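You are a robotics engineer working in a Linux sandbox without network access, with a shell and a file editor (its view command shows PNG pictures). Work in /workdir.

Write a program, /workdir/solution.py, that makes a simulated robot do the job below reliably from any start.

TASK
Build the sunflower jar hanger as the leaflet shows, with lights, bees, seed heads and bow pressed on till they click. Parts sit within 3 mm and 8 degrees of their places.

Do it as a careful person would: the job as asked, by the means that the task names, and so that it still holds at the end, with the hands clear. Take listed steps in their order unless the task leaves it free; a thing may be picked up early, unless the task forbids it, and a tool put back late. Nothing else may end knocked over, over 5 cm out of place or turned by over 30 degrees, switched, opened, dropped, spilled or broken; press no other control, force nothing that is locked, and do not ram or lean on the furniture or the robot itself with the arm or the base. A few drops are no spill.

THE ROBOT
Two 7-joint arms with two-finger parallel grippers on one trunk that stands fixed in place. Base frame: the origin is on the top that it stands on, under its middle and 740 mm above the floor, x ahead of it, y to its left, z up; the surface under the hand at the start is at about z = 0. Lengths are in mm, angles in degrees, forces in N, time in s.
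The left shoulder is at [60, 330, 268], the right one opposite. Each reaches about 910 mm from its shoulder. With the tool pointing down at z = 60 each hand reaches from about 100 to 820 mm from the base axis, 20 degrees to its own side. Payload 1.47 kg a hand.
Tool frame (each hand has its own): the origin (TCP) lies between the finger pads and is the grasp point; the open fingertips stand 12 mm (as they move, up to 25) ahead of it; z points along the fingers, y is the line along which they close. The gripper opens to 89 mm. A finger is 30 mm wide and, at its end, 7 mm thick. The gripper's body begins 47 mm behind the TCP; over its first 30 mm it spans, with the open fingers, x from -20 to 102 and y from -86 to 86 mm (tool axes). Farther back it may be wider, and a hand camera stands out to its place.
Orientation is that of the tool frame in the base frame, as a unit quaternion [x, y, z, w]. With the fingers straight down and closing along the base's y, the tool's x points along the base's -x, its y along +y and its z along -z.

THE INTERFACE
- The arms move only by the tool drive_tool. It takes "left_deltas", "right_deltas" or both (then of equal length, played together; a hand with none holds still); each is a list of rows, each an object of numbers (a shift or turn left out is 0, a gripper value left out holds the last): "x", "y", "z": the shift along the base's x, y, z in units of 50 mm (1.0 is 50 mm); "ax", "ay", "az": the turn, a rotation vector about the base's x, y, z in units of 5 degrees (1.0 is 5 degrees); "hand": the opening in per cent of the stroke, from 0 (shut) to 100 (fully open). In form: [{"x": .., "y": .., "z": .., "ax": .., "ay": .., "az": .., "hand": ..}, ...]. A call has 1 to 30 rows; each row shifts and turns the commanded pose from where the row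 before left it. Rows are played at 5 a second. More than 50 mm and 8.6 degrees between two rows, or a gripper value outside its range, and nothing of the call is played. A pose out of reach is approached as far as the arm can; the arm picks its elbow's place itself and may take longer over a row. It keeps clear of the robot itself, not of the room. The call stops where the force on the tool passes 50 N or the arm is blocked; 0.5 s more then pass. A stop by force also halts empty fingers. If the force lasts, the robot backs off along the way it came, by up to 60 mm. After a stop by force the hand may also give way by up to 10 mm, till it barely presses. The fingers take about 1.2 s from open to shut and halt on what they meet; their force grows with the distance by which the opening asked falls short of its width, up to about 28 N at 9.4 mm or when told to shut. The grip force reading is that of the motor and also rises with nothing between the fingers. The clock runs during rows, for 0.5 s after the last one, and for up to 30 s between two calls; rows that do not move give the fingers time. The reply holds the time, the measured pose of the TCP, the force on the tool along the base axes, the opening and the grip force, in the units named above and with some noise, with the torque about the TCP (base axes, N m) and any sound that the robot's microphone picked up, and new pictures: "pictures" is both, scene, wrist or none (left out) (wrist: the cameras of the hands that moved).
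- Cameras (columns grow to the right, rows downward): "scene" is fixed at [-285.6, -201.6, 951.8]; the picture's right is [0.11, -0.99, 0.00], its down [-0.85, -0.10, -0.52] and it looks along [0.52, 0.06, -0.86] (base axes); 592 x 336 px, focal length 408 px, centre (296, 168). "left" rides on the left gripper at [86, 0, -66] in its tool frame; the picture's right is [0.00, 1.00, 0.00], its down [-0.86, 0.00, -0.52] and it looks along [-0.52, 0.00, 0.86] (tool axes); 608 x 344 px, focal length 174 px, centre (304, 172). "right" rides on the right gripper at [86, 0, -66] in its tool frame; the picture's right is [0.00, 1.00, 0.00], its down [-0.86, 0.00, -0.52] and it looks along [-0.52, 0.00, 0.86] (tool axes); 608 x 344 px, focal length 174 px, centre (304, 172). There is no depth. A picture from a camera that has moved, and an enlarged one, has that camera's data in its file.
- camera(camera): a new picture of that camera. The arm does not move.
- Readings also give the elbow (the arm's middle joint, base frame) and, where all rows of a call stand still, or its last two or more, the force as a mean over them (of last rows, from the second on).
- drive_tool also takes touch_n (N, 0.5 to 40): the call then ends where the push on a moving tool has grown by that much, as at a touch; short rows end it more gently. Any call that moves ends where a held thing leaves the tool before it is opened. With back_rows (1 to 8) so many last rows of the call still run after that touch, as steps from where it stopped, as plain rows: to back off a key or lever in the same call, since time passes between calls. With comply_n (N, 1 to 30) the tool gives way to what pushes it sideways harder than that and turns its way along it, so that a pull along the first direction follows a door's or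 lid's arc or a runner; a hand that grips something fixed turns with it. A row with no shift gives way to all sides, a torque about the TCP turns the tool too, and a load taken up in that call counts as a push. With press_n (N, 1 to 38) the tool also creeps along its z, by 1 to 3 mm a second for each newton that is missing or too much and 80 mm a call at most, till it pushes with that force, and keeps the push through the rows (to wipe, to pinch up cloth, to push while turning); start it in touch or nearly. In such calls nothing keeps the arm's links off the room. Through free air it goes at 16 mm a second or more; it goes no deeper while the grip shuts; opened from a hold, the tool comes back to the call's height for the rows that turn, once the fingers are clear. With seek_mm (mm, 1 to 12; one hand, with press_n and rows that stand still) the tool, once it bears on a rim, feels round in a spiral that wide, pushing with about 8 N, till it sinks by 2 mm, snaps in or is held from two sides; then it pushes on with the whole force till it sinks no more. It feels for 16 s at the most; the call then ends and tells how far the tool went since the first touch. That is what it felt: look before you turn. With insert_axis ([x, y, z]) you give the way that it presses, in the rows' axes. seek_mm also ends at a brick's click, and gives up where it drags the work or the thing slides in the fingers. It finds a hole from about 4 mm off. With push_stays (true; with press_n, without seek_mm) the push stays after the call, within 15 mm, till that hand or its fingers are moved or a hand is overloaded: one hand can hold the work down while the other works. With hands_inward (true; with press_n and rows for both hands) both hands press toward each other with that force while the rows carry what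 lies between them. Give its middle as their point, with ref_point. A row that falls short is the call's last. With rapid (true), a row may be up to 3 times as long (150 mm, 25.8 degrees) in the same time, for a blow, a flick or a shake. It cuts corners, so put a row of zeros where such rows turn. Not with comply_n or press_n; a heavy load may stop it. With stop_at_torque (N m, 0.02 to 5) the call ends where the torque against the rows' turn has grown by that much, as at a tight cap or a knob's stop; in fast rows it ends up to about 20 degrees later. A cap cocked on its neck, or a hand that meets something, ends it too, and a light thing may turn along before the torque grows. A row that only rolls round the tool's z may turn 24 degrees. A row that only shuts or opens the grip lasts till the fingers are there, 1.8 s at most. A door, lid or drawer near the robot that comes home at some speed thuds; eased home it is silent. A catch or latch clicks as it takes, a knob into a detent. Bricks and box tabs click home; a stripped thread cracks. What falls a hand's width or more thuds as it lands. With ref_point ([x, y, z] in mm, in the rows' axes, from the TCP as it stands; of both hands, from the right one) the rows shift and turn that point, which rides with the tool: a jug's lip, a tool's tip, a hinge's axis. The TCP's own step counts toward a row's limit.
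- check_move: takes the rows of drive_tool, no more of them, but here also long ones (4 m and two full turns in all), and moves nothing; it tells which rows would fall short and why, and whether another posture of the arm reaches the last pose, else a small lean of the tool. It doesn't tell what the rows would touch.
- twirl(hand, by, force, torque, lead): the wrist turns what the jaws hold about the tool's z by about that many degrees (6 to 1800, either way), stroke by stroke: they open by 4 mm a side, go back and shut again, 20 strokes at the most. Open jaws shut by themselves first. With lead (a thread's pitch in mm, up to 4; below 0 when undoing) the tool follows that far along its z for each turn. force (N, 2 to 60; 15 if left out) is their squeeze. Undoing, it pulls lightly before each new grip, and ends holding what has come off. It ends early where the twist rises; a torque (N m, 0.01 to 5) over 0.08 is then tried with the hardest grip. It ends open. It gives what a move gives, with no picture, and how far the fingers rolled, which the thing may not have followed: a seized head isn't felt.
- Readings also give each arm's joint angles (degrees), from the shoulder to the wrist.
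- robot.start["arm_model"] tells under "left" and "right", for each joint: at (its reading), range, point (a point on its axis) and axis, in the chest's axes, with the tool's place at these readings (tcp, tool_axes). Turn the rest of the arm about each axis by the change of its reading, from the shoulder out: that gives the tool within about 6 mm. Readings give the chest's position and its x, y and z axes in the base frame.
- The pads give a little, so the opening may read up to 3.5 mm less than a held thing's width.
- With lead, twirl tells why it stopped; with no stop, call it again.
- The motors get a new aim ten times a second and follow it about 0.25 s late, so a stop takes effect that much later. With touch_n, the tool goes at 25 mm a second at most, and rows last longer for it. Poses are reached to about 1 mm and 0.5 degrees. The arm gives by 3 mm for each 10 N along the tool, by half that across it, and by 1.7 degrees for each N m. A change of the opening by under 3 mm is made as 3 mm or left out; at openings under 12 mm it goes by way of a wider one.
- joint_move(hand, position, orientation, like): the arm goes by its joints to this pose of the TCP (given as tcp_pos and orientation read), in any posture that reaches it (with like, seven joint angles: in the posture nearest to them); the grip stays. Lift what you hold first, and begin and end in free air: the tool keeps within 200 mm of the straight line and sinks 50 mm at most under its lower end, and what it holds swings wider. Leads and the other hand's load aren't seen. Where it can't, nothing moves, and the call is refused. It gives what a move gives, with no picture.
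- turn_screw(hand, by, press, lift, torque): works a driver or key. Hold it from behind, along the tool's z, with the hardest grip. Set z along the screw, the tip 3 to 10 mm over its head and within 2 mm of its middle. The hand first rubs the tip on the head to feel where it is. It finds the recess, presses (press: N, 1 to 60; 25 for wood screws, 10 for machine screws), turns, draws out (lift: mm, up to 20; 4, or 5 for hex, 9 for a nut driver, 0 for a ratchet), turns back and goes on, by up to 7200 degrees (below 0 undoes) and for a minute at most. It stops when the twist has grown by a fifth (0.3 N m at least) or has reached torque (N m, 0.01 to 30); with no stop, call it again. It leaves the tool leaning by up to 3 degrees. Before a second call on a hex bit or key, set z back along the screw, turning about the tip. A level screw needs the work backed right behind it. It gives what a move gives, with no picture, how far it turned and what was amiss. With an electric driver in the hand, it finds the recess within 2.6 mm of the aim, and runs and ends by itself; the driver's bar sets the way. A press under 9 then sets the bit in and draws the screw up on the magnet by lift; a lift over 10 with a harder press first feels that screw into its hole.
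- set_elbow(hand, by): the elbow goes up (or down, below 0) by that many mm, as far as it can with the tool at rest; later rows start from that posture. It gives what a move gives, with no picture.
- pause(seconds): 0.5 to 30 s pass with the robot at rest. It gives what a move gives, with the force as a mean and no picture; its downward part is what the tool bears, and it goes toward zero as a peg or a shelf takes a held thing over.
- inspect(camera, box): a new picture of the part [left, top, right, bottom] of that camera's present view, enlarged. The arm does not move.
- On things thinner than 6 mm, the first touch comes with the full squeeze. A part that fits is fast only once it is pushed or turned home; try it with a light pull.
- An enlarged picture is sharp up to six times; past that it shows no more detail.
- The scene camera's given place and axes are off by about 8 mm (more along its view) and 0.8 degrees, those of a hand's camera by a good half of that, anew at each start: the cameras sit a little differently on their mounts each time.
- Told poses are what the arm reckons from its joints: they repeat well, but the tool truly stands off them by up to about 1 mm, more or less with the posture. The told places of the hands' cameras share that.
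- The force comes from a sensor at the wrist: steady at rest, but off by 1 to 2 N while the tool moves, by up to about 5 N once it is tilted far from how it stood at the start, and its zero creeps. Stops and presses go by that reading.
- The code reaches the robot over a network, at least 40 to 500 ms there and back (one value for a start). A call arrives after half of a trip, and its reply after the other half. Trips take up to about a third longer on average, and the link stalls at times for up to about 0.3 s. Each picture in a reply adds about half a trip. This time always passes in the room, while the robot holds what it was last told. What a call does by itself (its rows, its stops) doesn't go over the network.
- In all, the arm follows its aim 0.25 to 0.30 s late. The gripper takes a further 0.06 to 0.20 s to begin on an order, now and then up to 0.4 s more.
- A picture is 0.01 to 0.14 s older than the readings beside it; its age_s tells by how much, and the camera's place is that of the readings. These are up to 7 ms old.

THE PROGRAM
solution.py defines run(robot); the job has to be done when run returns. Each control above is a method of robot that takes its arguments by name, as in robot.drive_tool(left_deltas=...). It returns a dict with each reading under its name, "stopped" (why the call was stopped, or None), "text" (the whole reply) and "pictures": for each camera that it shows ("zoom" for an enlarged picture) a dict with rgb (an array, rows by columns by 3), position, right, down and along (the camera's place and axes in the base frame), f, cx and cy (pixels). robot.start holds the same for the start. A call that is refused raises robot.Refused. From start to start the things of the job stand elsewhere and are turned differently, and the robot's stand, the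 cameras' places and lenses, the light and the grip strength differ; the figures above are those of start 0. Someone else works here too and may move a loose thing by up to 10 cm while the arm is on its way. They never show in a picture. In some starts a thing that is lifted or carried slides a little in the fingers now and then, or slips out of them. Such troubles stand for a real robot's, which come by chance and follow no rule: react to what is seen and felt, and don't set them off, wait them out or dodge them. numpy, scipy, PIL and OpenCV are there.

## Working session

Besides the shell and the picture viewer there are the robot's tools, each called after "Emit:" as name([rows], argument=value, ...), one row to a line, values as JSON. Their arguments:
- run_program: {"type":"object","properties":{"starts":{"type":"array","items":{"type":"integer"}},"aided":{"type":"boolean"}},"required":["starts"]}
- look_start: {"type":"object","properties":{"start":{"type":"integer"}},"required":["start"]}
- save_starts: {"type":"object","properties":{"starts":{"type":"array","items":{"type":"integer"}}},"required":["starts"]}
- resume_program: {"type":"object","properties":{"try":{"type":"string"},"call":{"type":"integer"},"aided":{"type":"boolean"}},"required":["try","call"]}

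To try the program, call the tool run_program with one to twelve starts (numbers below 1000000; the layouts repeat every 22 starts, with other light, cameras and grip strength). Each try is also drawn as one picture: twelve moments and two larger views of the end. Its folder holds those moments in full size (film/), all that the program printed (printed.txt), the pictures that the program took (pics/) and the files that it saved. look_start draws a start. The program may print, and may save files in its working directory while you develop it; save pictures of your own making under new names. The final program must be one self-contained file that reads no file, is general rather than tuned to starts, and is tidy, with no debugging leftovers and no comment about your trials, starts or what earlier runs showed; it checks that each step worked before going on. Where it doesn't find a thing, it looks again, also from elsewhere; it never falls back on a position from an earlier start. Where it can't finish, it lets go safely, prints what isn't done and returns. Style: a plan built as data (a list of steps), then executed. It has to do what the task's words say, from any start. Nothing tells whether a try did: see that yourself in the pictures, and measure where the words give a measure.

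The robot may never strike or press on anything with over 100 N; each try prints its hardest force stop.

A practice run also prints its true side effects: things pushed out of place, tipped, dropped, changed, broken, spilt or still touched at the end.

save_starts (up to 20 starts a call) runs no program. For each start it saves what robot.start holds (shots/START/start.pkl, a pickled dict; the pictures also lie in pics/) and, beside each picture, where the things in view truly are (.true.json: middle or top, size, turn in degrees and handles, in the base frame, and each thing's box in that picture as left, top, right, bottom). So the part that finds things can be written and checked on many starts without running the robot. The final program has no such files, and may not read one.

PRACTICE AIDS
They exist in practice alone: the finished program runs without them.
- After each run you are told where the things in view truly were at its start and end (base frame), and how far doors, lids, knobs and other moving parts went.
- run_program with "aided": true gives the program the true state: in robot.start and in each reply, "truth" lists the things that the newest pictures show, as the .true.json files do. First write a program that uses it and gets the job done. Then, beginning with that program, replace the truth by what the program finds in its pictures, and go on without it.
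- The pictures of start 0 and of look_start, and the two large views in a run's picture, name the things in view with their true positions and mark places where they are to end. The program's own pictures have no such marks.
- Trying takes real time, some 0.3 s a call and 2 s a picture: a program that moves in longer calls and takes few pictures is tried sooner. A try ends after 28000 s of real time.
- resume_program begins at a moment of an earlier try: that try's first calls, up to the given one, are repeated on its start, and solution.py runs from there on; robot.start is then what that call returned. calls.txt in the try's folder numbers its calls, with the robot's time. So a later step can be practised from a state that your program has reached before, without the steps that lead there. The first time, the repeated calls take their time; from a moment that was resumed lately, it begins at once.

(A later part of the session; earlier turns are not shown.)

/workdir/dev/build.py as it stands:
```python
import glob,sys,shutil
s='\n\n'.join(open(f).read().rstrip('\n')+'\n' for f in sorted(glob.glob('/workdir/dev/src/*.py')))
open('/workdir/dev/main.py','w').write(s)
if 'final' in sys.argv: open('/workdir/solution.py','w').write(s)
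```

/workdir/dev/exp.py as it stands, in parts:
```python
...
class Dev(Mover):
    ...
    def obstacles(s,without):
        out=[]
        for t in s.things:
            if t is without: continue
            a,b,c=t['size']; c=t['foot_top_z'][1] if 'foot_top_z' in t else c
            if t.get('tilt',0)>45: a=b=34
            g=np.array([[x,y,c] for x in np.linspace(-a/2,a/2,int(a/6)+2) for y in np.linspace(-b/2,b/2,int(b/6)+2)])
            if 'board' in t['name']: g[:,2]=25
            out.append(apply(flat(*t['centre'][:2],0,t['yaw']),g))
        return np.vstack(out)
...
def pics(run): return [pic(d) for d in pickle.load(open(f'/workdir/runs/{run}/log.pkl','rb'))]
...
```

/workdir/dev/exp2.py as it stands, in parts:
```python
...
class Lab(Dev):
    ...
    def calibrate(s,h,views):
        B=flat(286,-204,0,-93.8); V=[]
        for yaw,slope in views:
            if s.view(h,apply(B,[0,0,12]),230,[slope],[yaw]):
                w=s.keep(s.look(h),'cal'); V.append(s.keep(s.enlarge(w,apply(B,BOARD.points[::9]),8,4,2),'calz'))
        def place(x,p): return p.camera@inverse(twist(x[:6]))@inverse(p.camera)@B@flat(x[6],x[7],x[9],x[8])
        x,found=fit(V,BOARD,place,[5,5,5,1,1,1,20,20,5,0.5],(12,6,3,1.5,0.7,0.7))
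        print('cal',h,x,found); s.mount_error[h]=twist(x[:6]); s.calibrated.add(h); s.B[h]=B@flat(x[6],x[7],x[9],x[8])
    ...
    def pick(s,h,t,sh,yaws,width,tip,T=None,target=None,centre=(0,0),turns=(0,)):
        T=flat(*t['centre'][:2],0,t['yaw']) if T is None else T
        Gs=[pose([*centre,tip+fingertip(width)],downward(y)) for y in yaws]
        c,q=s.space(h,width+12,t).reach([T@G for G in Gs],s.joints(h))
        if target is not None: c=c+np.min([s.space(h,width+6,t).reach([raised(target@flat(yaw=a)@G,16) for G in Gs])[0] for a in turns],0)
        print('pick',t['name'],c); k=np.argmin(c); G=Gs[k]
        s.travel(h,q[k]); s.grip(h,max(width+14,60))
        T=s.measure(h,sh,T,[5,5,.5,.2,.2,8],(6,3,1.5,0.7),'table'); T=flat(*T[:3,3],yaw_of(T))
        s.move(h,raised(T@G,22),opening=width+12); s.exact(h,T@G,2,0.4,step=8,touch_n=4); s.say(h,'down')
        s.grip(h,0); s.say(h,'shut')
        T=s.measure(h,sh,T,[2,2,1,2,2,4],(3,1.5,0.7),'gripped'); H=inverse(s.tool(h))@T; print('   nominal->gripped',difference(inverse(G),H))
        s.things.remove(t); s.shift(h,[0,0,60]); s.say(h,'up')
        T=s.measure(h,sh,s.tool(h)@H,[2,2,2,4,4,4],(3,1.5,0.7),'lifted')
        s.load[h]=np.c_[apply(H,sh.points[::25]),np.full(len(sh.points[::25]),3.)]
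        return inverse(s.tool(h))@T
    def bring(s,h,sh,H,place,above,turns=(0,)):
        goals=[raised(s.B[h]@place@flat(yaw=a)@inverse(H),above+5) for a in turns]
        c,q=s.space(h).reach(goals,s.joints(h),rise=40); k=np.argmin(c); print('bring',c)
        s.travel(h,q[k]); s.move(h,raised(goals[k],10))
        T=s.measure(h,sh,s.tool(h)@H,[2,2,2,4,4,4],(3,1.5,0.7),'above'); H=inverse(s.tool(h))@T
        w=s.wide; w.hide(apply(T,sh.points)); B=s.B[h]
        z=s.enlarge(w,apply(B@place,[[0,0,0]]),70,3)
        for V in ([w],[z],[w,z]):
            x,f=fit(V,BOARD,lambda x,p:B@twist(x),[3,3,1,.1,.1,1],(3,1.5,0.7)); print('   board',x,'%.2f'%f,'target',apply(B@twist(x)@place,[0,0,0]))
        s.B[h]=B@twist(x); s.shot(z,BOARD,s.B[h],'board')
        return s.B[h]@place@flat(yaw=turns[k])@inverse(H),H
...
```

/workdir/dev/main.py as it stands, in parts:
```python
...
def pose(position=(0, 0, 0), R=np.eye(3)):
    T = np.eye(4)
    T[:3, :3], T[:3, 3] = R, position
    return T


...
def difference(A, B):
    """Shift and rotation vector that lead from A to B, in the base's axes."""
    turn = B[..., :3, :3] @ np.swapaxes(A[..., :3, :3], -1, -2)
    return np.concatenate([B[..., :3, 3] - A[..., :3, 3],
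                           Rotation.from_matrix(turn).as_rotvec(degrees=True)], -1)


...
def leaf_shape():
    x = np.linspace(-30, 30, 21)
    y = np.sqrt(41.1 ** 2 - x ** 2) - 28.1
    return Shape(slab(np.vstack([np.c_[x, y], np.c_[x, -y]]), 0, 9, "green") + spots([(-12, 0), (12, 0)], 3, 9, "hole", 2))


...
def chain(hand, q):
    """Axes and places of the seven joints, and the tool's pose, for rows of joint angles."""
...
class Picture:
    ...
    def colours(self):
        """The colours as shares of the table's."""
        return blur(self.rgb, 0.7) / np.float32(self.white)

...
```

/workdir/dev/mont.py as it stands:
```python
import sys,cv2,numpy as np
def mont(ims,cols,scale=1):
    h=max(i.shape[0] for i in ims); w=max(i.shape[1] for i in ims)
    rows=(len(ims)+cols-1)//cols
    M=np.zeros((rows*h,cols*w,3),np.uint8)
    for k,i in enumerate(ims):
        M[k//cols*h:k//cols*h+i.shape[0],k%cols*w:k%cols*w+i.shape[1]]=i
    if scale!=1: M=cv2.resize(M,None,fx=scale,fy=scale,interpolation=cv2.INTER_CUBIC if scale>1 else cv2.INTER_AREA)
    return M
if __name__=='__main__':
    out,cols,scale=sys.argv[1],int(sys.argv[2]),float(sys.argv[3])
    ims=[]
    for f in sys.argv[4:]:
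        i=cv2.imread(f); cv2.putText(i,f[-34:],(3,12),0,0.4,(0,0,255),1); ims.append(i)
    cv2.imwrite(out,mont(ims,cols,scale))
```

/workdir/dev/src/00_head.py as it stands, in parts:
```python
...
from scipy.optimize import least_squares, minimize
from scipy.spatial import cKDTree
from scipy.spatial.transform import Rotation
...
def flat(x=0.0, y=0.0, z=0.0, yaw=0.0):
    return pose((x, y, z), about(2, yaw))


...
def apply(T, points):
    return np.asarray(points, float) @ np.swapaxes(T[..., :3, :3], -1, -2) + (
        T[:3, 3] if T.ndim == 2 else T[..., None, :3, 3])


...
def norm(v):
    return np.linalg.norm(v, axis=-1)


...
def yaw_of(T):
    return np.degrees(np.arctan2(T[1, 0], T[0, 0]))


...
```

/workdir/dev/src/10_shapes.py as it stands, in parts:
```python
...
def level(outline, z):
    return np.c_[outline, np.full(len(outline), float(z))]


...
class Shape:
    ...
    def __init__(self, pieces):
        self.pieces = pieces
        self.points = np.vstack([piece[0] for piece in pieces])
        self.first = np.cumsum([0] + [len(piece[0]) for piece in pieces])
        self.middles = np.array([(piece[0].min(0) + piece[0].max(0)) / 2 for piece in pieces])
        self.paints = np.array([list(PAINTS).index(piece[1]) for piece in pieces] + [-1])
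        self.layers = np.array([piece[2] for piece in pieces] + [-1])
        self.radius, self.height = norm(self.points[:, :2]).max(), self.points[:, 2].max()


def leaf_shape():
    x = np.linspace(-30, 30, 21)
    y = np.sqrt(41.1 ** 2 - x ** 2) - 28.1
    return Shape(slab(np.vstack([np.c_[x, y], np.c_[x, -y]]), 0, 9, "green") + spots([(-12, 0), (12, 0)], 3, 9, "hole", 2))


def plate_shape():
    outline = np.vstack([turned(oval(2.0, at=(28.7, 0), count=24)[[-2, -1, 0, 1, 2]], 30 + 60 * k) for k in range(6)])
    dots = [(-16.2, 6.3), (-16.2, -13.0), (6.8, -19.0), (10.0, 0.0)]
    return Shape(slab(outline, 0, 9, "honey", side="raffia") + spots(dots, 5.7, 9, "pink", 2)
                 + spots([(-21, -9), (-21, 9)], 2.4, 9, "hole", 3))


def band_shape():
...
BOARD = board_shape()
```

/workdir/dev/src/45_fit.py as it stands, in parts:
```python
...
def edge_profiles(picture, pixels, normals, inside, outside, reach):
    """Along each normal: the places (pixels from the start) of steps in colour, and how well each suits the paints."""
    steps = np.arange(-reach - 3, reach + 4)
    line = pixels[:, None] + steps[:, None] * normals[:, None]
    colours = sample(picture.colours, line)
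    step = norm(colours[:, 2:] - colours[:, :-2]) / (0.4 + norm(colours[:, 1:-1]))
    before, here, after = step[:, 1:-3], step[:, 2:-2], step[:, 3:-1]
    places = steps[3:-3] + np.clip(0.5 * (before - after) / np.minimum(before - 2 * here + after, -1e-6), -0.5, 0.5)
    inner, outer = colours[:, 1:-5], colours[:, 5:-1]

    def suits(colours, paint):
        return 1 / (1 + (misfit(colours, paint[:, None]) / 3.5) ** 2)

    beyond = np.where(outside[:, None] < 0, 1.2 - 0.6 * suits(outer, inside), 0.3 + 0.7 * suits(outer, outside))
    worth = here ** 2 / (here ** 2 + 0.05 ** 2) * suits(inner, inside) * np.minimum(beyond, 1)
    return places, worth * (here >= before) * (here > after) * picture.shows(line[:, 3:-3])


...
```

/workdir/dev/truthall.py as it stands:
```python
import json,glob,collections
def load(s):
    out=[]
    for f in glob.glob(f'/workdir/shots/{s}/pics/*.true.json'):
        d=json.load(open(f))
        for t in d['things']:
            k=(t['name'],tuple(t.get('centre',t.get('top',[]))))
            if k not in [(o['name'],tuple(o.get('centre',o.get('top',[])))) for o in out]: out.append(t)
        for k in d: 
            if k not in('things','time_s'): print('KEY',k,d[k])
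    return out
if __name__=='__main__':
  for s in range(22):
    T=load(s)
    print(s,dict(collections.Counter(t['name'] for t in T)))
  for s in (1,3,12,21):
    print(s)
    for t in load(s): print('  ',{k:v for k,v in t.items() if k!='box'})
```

```bash
cd /workdir; python3 - <<'E'
p='/workdir/dev/src/45_fit.py'; s=open(p).read()
s=s.replace("    step = norm(colours[:, 2:] - colours[:, :-2]) / (0.4 + norm(colours[:, 1:-1]))\n","    step = norm(colours[:, 2:] - colours[:, :-2])\n")
s=s.replace("    worth = here ** 2 / (here ** 2 + 0.05 ** 2) * suits(inner, inside) * np.minimum(beyond, 1)\n","    faint = 0.05 * (0.4 + norm(colours[:, 3:-3]))\n    worth = here ** 2 / (here ** 2 + faint ** 2) * suits(inner, inside) * np.minimum(beyond, 1)\n")
open(p,'w').write(s)
p='/workdir/dev/src/10_shapes.py'; s=open(p).read()
s=s.replace('''self.points[:, 2].max()

''','''self.points[:, 2].max()

    @cached_property
    def cloud(self):
        """Points that cover the thing from above and from the sides."""
        rows = []
        for points, _, _ in self.pieces:
            low, high = points.min(0), points.max(0)
            hull = ConvexHull(points[:, :2])
            grid = np.mgrid[low[0]:high[0]:3, low[1]:high[1]:3].reshape(2, -1).T
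            rows.append(level(grid[(grid @ hull.equations[:, :2].T + hull.equations[:, 2]).max(1) < 0], high[2]))
            rows += [level(points[hull.vertices, :2], z) for z in np.arange(high[2], low[2], -6)]
        rows = np.vstack(rows)
        return rows[np.unique(np.round(rows / 2), axis=0, return_index=True)[1]]

''',1)
open(p,'w').write(s)
p='/workdir/dev/src/00_head.py'; s=open(p).read()
s=s.replace("import cKDTree","import ConvexHull, cKDTree")
open(p,'w').write(s)
p='/workdir/dev/exp.py'; s=open(p).read()
s=s.replace("            if t is without: continue\n","            if t is without: continue\n            if 'board' in t['name']:\n                out.append(apply(flat(*t['centre'][:2],-0.5,t['yaw'])@flat(9.5),BOARD.cloud)); continue\n")
open(p,'w').write(s)
p='/workdir/dev/exp2.py'; s=open(p).read()
s=s.replace("k=np.argmin(c); print('bring',c)","k=np.argmin(c); print('bring',c); assert c[k]<99").replace("k=np.argmin(c); G=Gs[k]","k=np.argmin(c); G=Gs[k]; assert c[k]<99")
s=s.replace("T=flat(*T[:3,3],yaw_of(T))","T=flat(*T[:2,3],0,yaw_of(T))").replace("[5,5,5,1,1,1,20,20,5,0.5]","[5,5,5,1,1,1,20,20,5,0.02]")
open(p,'w').write(s)
E
python3 dev/build.py; cat runs/008_start1/calls.txt | cut -c1-150 | sed -n 38,50p
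```

```text
38 46.4 s joint_move
39 46.6 s camera
40 46.9 s inspect
41 47.2 s inspect
42 50.4 s joint_move
43 52.7 s drive_tool
44 53.0 s camera
45 53.3 s inspect
46 54.6 s drive_tool
47 56.2 s drive_tool
48 57.1 s drive_tool
49 58.7 s drive_tool
50 58.9 s camera
```

Emit:
run_program(starts=[1], aided=true)

```text
start 1: the program ran to its end; ended at 76 s after 73 calls; force stops 0; side effects: none; picture: runs/009_start1/film.png
truly, at the start (base frame, mm): jar shaped board middle [287.0, -195.0, 27.0], turned -94.0 degrees; wooden leaf middle [579.0, -492.0, 5.0], turned 87.0 degrees; wooden leaf middle [360.0, -567.0, 5.0], turned 175.0 degrees; wooden leaf middle [607.0, -681.0, 5.0], turned -30.0 degrees; large orange petal ring middle [190.0, -546.0, 6.0], turned -101.0 degrees; large yellow petal ring middle [470.0, -547.0, 6.0], turned -93.0 degrees; small orange petal ring middle [327.0, -694.0, 6.0], turned 91.0 degrees; small yellow petal ring middle [679.0, -507.0, 6.0], turned 163.0 degrees; raffia band middle [266.0, 64.0, 6.0], turned -93.0 degrees; welcome plate middle [457.0, 156.0, 5.0], turned -179.0 degrees; peg light middle [453.0, 276.0, 6.0], turned 34.0 degrees; peg light middle [209.0, 100.0, 6.0], turned 100.0 degrees; peg light middle [524.0, 230.0, 6.0], turned 59.0 degrees; peg light middle [573.0, 127.0, 6.0], turned 148.0 degrees; peg light middle [317.0, 209.0, 6.0], turned 116.0 degrees; resin bee middle [578.0, 215.0, 7.0], turned -160.0 degrees
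truly, at the end (base frame, mm): jar shaped board middle [288.0, -195.0, 27.0], turned -94.0 degrees; wooden leaf middle [579.0, -492.0, 5.0], turned 87.0 degrees; wooden leaf middle [346.0, -276.0, 17.0], turned -73.0 degrees; wooden leaf middle [607.0, -681.0, 5.0], turned -30.0 degrees; large orange petal ring middle [190.0, -546.0, 6.0], turned -101.0 degrees; large yellow petal ring middle [470.0, -547.0, 6.0], turned -93.0 degrees; small orange petal ring middle [327.0, -694.0, 6.0], turned 91.0 degrees; small yellow petal ring middle [679.0, -507.0, 6.0], turned 163.0 degrees; raffia band middle [266.0, 64.0, 6.0], turned -93.0 degrees; welcome plate middle [457.0, 156.0, 5.0], turned -179.0 degrees; peg light middle [453.0, 276.0, 6.0], turned 34.0 degrees; peg light middle [209.0, 100.0, 6.0], turned 100.0 degrees; peg light middle [524.0, 230.0, 6.0], turned 59.0 degrees; peg light middle [573.0, 127.0, 6.0], turned 148.0 degrees; peg light middle [317.0, 209.0, 6.0], turned 116.0 degrees; resin bee middle [578.0, 215.0, 7.0], turned -160.0 degrees
   shut t 54.4 [ 359.  -566.3   26.7] F [0.0, -0.2, 0.0] T [0.02, 0.01, 0.0] w 25.9 27.9 ["right joints allow a turn about the tool's z of: [30.0, -330.0]"]
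   gripped [-0.26  0.21 -1.02 -0.32  0.03 -0.04] found 0.91
   nominal->gripped [-0.53 -0.02  0.91 -0.77  0.1   0.15]
    up t 56.5 [ 358.7 -566.2   86.2] F [0.0, -0.2, 0.1] T [0.04, 0.01, 0.0] w 25.9 28.0 ["right joints allow a turn about the tool's z of: [30.0, -320.0]"]
   lifted [-1.22  0.07  0.39 -0.05  0.31 -0.04] found 0.93
bring [1.12 2.05]
   above [-0.1  -1.   -0.21  0.68 -0.02 -0.17] found 0.87
   board [ 0.42  0.26  0.37 -0.03  0.01 -0.06] 0.72 target [ 345.48 -276.46   12.33]
   board [ 0.51 -0.1   0.12 -0.04  0.02 -0.03] 0.79 target [ 345.16 -276.5    12.05]
   board [ 0.49 -0.04  0.18 -0.06  0.03 -0.02] 0.76 target [ 345.22 -276.48   12.07]
     err [ 0.14  0.05 -0.11  0.03  0.04 -0.23] None
     err [-0.36 -0.45 -0.11  0.03  0.04  0.25] None
     err [0.74 0.55 0.19 0.03 0.04 0.25] None
     err [-0.36 -0.25 -0.21 -0.55  0.04 -0.23] None
     err [ 0.54 -0.25  0.89  0.05 -0.12 -0.23] None
    8 t 66.5 [ 347.1 -278.2   48.5] F [-0.1, -0.4, 0.0] T [0.06, -0.02, 0.0] w 25.9 27.8 ["right joints allow a turn about the tool's z of: [100.0, -300.0]"]
     err [-0.46  0.05 -0.51  0.05 -0.12  0.25] None
    6 t 67.7 [ 346.1 -277.9   45.1] F [0.5, -0.1, 0.4] T [0.03, -0.02, 0.0] w 25.9 28.2 ["right joints allow a turn about the tool's z of: [100.0, -300.0]"]
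     err [-0.46 -0.25 -0.21  0.05 -0.12  0.25] None
    3 t 68.8 [ 346.1 -278.2   42.4] F [0.2, -0.2, 0.2] T [0.04, 0.01, 0.0] w 25.9 28.2 ["right joints allow a turn about the tool's z of: [100.0, -300.0]"]
     err [ 0.04  0.05  0.49  0.05  0.45 -0.23] None
    0 t 70.0 [ 346.6 -277.9   40.1] F [-0.1, -0.2, 0.1] T [0.03, -0.01, 0.0] w 25.9 27.7 ["right joints allow a turn about the tool's z of: [90.0, -300.0]"]
     err [ 0.54  0.35  0.29  0.05 -0.12 -0.23] None
    -1 t 70.9 [ 347.1 -277.6   38.9] F [-0.3, -0.2, 0.6] T [0.07, -0.05, 0.01] w 25.9 27.8 ["right joints allow a turn about the tool's z of: [90.0, -300.0]"]
     err [ 0.14  0.45  1.29  0.05 -0.12  0.25] None
    -2 t 71.9 [ 346.7 -277.5   38.9] F [0.7, -0.6, 2.5] T [0.06, -0.11, -0.01] w 25.9 27.9 ["right joints allow a turn about the tool's z of: [90.0, -300.0]"]
    open t 73.2 [ 346.6 -277.4   36.8] F [-0.1, -0.3, 0.2] T [0.04, -0.02, 0.01] w 34.3 0.1 ["right joints allow a turn about the tool's z of: [90.0, -300.0]"]
   seated [-0.83  0.25 -0.57  0.56  0.22  0.33] found 0.85
```

```bash
cd /workdir; python3 - <<'E'
import sys; sys.path.insert(0,'dev')
from exp import *
P=pics('009_start1'); sh=leaf_shape()
for p in P[-6:]:
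    r=p.read; T=pose(r['right_tcp_pos'],Rotation.from_quat(r['right_orientation']).as_matrix())
    q=np.array(r['right_joint angles'])
    print(p.tag,r['t'],difference(T,p.tool),difference(T,chain('right',q)[2][0]),r['right_orientation'],q)
print(P[-1].read.keys())
E
head -30 runs/009_start1/printed.txt | cut -c1-200; python3 dev/mont.py v/a.png 3 1 runs/009_start1/o0*.png; cat runs/009_start1/pics/$(ls runs/009_start1/pics | grep json | grep -v true| tail -1)
```

```text
table 48.2 [-1.44  0.11 -0.37  0.06  0.06 -0.12] [ 0.1  -0.47  0.33 -0.02 -0.07 -0.18] [0.043, 0.999, 0.0, -0.001] [-30.4  -2.3  -8.  145.6  -0.6  36.7 147.2]
gripped 54.4 [-1.46 -0.18 -0.61  0.07  0.   -0.02] [-0.16  0.02 -0.3   0.02 -0.05  0.01] [0.039, 0.999, -0.004, 0.001] [-29.9   7.5  -8.  147.9   1.9  24.3 144.9]
lifted 56.5 [-0.61 -0.33  0.15  0.05 -0.04 -0.04] [ 0.25 -0.15 -0.34  0.05 -0.06 -0.03] [0.039, 0.999, -0.004, 0.001] [-29.4  -2.7  -8.9 146.5  -1.1  35.8 147.1]
above 60.5 [-0.5  -0.55 -0.22  0.06  0.19 -0.06] [-0.49 -0.48 -0.73 -0.08  0.16 -0.07] [0.801, -0.598, 0.003, -0.007] [ 15.5 -15.9  -6.  165.4  -2.8  29.8  85.7]
board 60.5 [-0.5  -0.55 -0.22  0.06  0.19 -0.06] [-0.49 -0.48 -0.73 -0.08  0.16 -0.07] [0.801, -0.598, 0.003, -0.007] [ 15.5 -15.9  -6.  165.4  -2.8  29.8  85.7]
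seated 74.7 [-1.02 -0.04 -0.17  0.13  0.02 -0.03] [-0.48  0.21 -0.52  0.02 -0.02  0.01] [0.804, -0.595, 0.002, -0.001] [ 14.8 -20.9  -5.  163.8  -3.1  36.8  85.6]
dict_keys(['stopped', 't', 'left_tcp_pos', 'left_orientation', 'left_wrist_force', 'left_torque', 'left_grip_width', 'left_grip_force', 'left_joint angles', 'left_elbow', 'right_tcp_pos', 'right_orientation', 'right_wrist_force', 'right_torque', 'right_grip_width', 'right_grip_force', 'right_joint angles', 'right_elbow', "right joints allow a turn about the tool's z of", 'chest position', 'chest axes', 'truth'])
cal left [-2.25 -3.48  2.43 -0.1   0.07 -0.16  0.22  0.83  0.33  0.01] 0.72785753
cal right [-5.21  4.53  0.    0.1  -0.29 -0.13  0.11 -0.29  0.21 -0.  ] 0.71732694
pick wooden leaf [1.28 0.51]
   table [ 0.73 -0.58 -0.43 -0.02 -0.06  0.42] found 0.92
     err [ 0.17 -0.44  0.28  0.13  0.34 -0.47] None
     err [-0.23  0.06 -0.02 -0.46 -0.1   0.22] None
    down t 52.9 [ 359.1 -566.3   26.8] F [0.1, 0.0, -0.2] T [0.01, 0.01, 0.0] w 38.1 0.1 ["right joints allow a turn about the tool's z of: [30.0, -330.0]"]
    shut t 54.4 [ 359.  -566.3   26.7] F [0.0, -0.2, 0.0] T [0.02, 0.01, 0.0] w 25.9 27.9 ["right joints allow a turn about the tool's z of: [30.0, -330.0]"]
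   gripped [-0.26  0.21 -1.02 -0.32  0.03 -0.04] found 0.91
   nominal->gripped [-0.53 -0.02  0.91 -0.77  0.1   0.15]
    up t 56.5 [ 358.7 -566.2   86.2] F [0.0, -0.2, 0.1] T [0.04, 0.01, 0.0] w 25.9 28.0 ["right joints allow a turn about the tool's z of: [30.0, -320.0]"]
   lifted [-1.22  0.07  0.39 -0.05  0.31 -0.04] found 0.93
bring [1.12 2.05]
   above [-0.1  -1.   -0.21  0.68 -0.02 -0.17] found 0.87
   board [ 0.42  0.26  0.37 -0.03  0.01 -0.06] 0.72 target [ 345.48 -276.46   12.33]
   board [ 0.51 -0.1   0.12 -0.04  0.02 -0.03] 0.79 target [ 345.16 -276.5    12.05]
   board [ 0.49 -0.04  0.18 -0.06  0.03 -0.02] 0.76 target [ 345.22 -276.48   12.07]
     err [ 0.14  0.05 -0.11  0.03  0.04 -0.23] None
     err [-0.36 -0.45 -0.11  0.03  0.04  0.25] None
     err [0.74 0.55 0.19 0.03 0.04 0.25] None
     err [-0.36 -0.25 -0.21 -0.55  0.04 -0.23] None
     err [ 0.54 -0.25  0.89  0.05 -0.12 -0.23] None
    8 t 66.5 [ 347.1 -278.2   48.5] F [-0.1, -0.4, 0.0] T [0.06, -0.02, 0.0] w 25.9 27.8 ["right joints allow a turn about the tool's z of: [100.0, -300.0]"]
     err [-0.46  0.05 -0.51  0.05 -0.12  0.25] None
    6 t 67.7 [ 346.1 -277.9   45.1] F [0.5, -0.1, 0.4] T [0.03, -0.02, 0.0] w 25.9 28.2 ["right joints allow a turn about the tool's z of: [100.0, -300.0]"]
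     err [-0.46 -0.25 -0.21  0.05 -0.12  0.25] None
    3 t 68.8 [ 346.1 -278.2   42.4] F [0.2, -0.2, 0.2] T [0.04, 0.01, 0.0] w 25.9 28.2 ["right joints allow a turn about the tool's z of: [100.0, -300.0]"]
     err [ 0.04  0.05  0.49  0.05  0.45 -0.23] None
    0 t 70.0 [ 346.6 -277.9   40.1] F [-0.1, -0.2, 0.1] T [0.03, -0.01, 0.0] w 25.9 27.7 ["right joints allow a turn about the tool's z of: [90.0, -300.0]"]
     err [ 0.54  0.35  0.29  0.05 -0.12 -0.23] None
{"position": [369.7, -360.8, 153.2], "right": [-0.9565, -0.2917, -0.0037], "down": [-0.2516, 0.8183, 0.5169], "along": [-0.1477, 0.4953, -0.8561], "f": 730.3, "cx": 280.9, "cy": 184.6, "age_s": 0.074}
```

View /workdir/v/a.png

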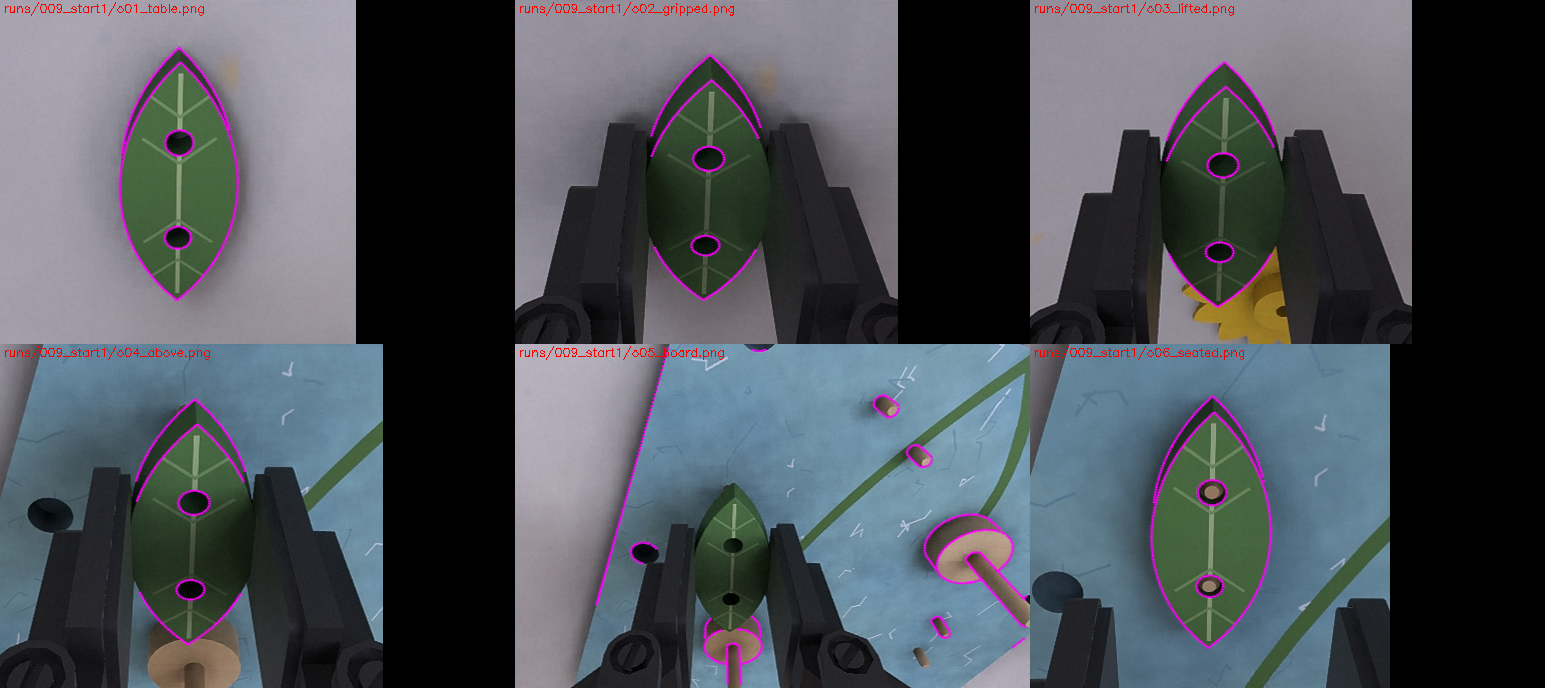

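```bash
cd /workdir; python3 - <<'E'
import json,glob,numpy as np
np.set_printoptions(suppress=True,precision=2,linewidth=200)
calls={l.split()[0]:l.split()[1:] for l in open('runs/009_start1/calls.txt') if l[0].isdigit()}
prev=None
for f in sorted(glob.glob('runs/009_start1/pics/*.json')):
    if 'true' in f: continue
    d=json.load(open(f))
    if 'position' not in d: continue
    v=np.r_[d['position'],np.degrees(d['right']),np.degrees(d['along'])]
    if prev is not None: print(f[-18:],(v-prev) if abs(v-prev).max()<4 else 'moved',d.get('age_s'))
    prev=v
E
```

```text
ics/000_right.json moved 0.075
ics/000_scene.json moved 0.101
pics/005_left.json moved 0.092
pics/006_zoom.json [-0.4  -0.5  -0.1  -0.17  0.06 -0.04  0.01  0.04  0.  ] 0.087
pics/007_zoom.json [ 0.    0.1   0.1  -0.01  0.    0.01  0.01  0.    0.01] 0.093
pics/008_zoom.json [0.   0.   0.   0.   0.   0.   0.   0.01 0.  ] 0.084
pics/009_zoom.json [0.   0.   0.   0.   0.01 0.   0.   0.   0.  ] 0.089
pics/014_left.json moved 0.073
pics/015_zoom.json [ 0.   -0.1   0.   -0.01 -0.01 -0.01 -0.01  0.01  0.  ] 0.088
pics/016_zoom.json [ 0.    0.   -0.1  -0.01 -0.01  0.   -0.01  0.01  0.  ] 0.07
pics/017_zoom.json [ 0.    0.    0.    0.01  0.   -0.01  0.    0.   -0.01] 0.085
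pics/018_zoom.json [ 0.    0.    0.   -0.01  0.    0.    0.    0.    0.  ] 0.067
pics/021_left.json moved 0.083
pics/022_zoom.json [ 0.    0.    0.    0.   -0.01 -0.03 -0.02 -0.01  0.  ] 0.078
pics/023_zoom.json [ 0.1   0.    0.1   0.01 -0.01  0.    0.   -0.02  0.  ] 0.07
ics/031_right.json moved 0.094
pics/032_zoom.json [ 0.1  -0.1   0.    0.05  0.02  0.02 -0.01 -0.01 -0.01] 0.09
pics/033_zoom.json [ 0.    0.    0.    0.01  0.01 -0.01  0.   -0.01  0.  ] 0.095
pics/034_zoom.json [ 0.1   0.    0.1   0.    0.   -0.01  0.   -0.01  0.  ] 0.086
pics/035_zoom.json [0. 0. 0. 0. 0. 0. 0. 0. 0.] 0.078
ics/039_right.json moved 0.08
pics/040_zoom.json [ 0.    0.    0.1   0.02 -0.03 -0.01  0.   -0.01  0.  ] 0.098
pics/041_zoom.json [ 0.1   0.1   0.    0.01 -0.01  0.01 -0.01 -0.01  0.  ] 0.1
pics/042_zoom.json [ 0.    0.   -0.1   0.    0.    0.   -0.01 -0.01  0.  ] 0.082
pics/043_zoom.json [0. 0. 0. 0. 0. 0. 0. 0. 0.] 0.097
ics/046_right.json moved 0.074
pics/047_zoom.json [ 0.    0.1   0.   -0.01 -0.01  0.02 -0.01  0.02  0.  ] 0.093
pics/048_zoom.json [ 0.   -0.1   0.    0.   -0.01  0.   -0.01  0.01  0.  ] 0.075
ics/051_right.json moved 0.103
pics/052_zoom.json [ 0.    0.    0.   -0.01  0.    0.    0.01  0.01  0.  ] 0.101
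ics/059_right.json moved 0.085
pics/060_zoom.json [0. 0. 0. 0. 0. 0. 0. 0. 0.] 0.09
ics/062_right.json moved 0.072
pics/063_zoom.json [-0.1   0.1  -0.3   0.   -0.01  0.01 -0.01  0.01 -0.01] 0.087
ics/067_right.json moved 0.077
pics/068_zoom.json [ 0.1   0.    0.3   0.01  0.   -0.02  0.02 -0.01  0.  ] 0.082
pics/069_zoom.json [ 0.    0.1   0.1   0.   -0.01 -0.01  0.01  0.01  0.  ] 0.098
ics/084_right.json moved 0.102
pics/085_zoom.json [ 0.   -0.1  -0.2   0.    0.    0.03 -0.03 -0.01  0.  ] 0.074
```

```bash
cd /workdir; ls; ls dev dev/src runs; wc -l dev/src/*
```

```text
dev
pics
runs
shots
solution.py
start0
v
dev:
__pycache__
ba.py
ba0.npy
base.py
boardtop.py
build.py
cal.pkl
exp.py
exp2.py
kin.py
lab.pkl
leaflets.pkl
main.py
mont.py
show.py
src
t_bias.py
t_cal.py
t_feat.py
t_leaflet.py
t_paint.py
t_parts.py
t_parts2.py
t_tune.py
truthall.py

dev/src:
00_head.py
10_shapes.py
20_arm.py
30_space.py
40_picture.py
45_fit.py
60_body.py
70_mover.py

runs:
003_start0
004_start0
005_start0
006_start1
007_start1
008_start1
009_start1
  101 dev/src/00_head.py
  161 dev/src/10_shapes.py
  119 dev/src/20_arm.py
  150 dev/src/30_space.py
  172 dev/src/40_picture.py
   98 dev/src/45_fit.py
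  116 dev/src/60_body.py
   53 dev/src/70_mover.py
  970 total
```

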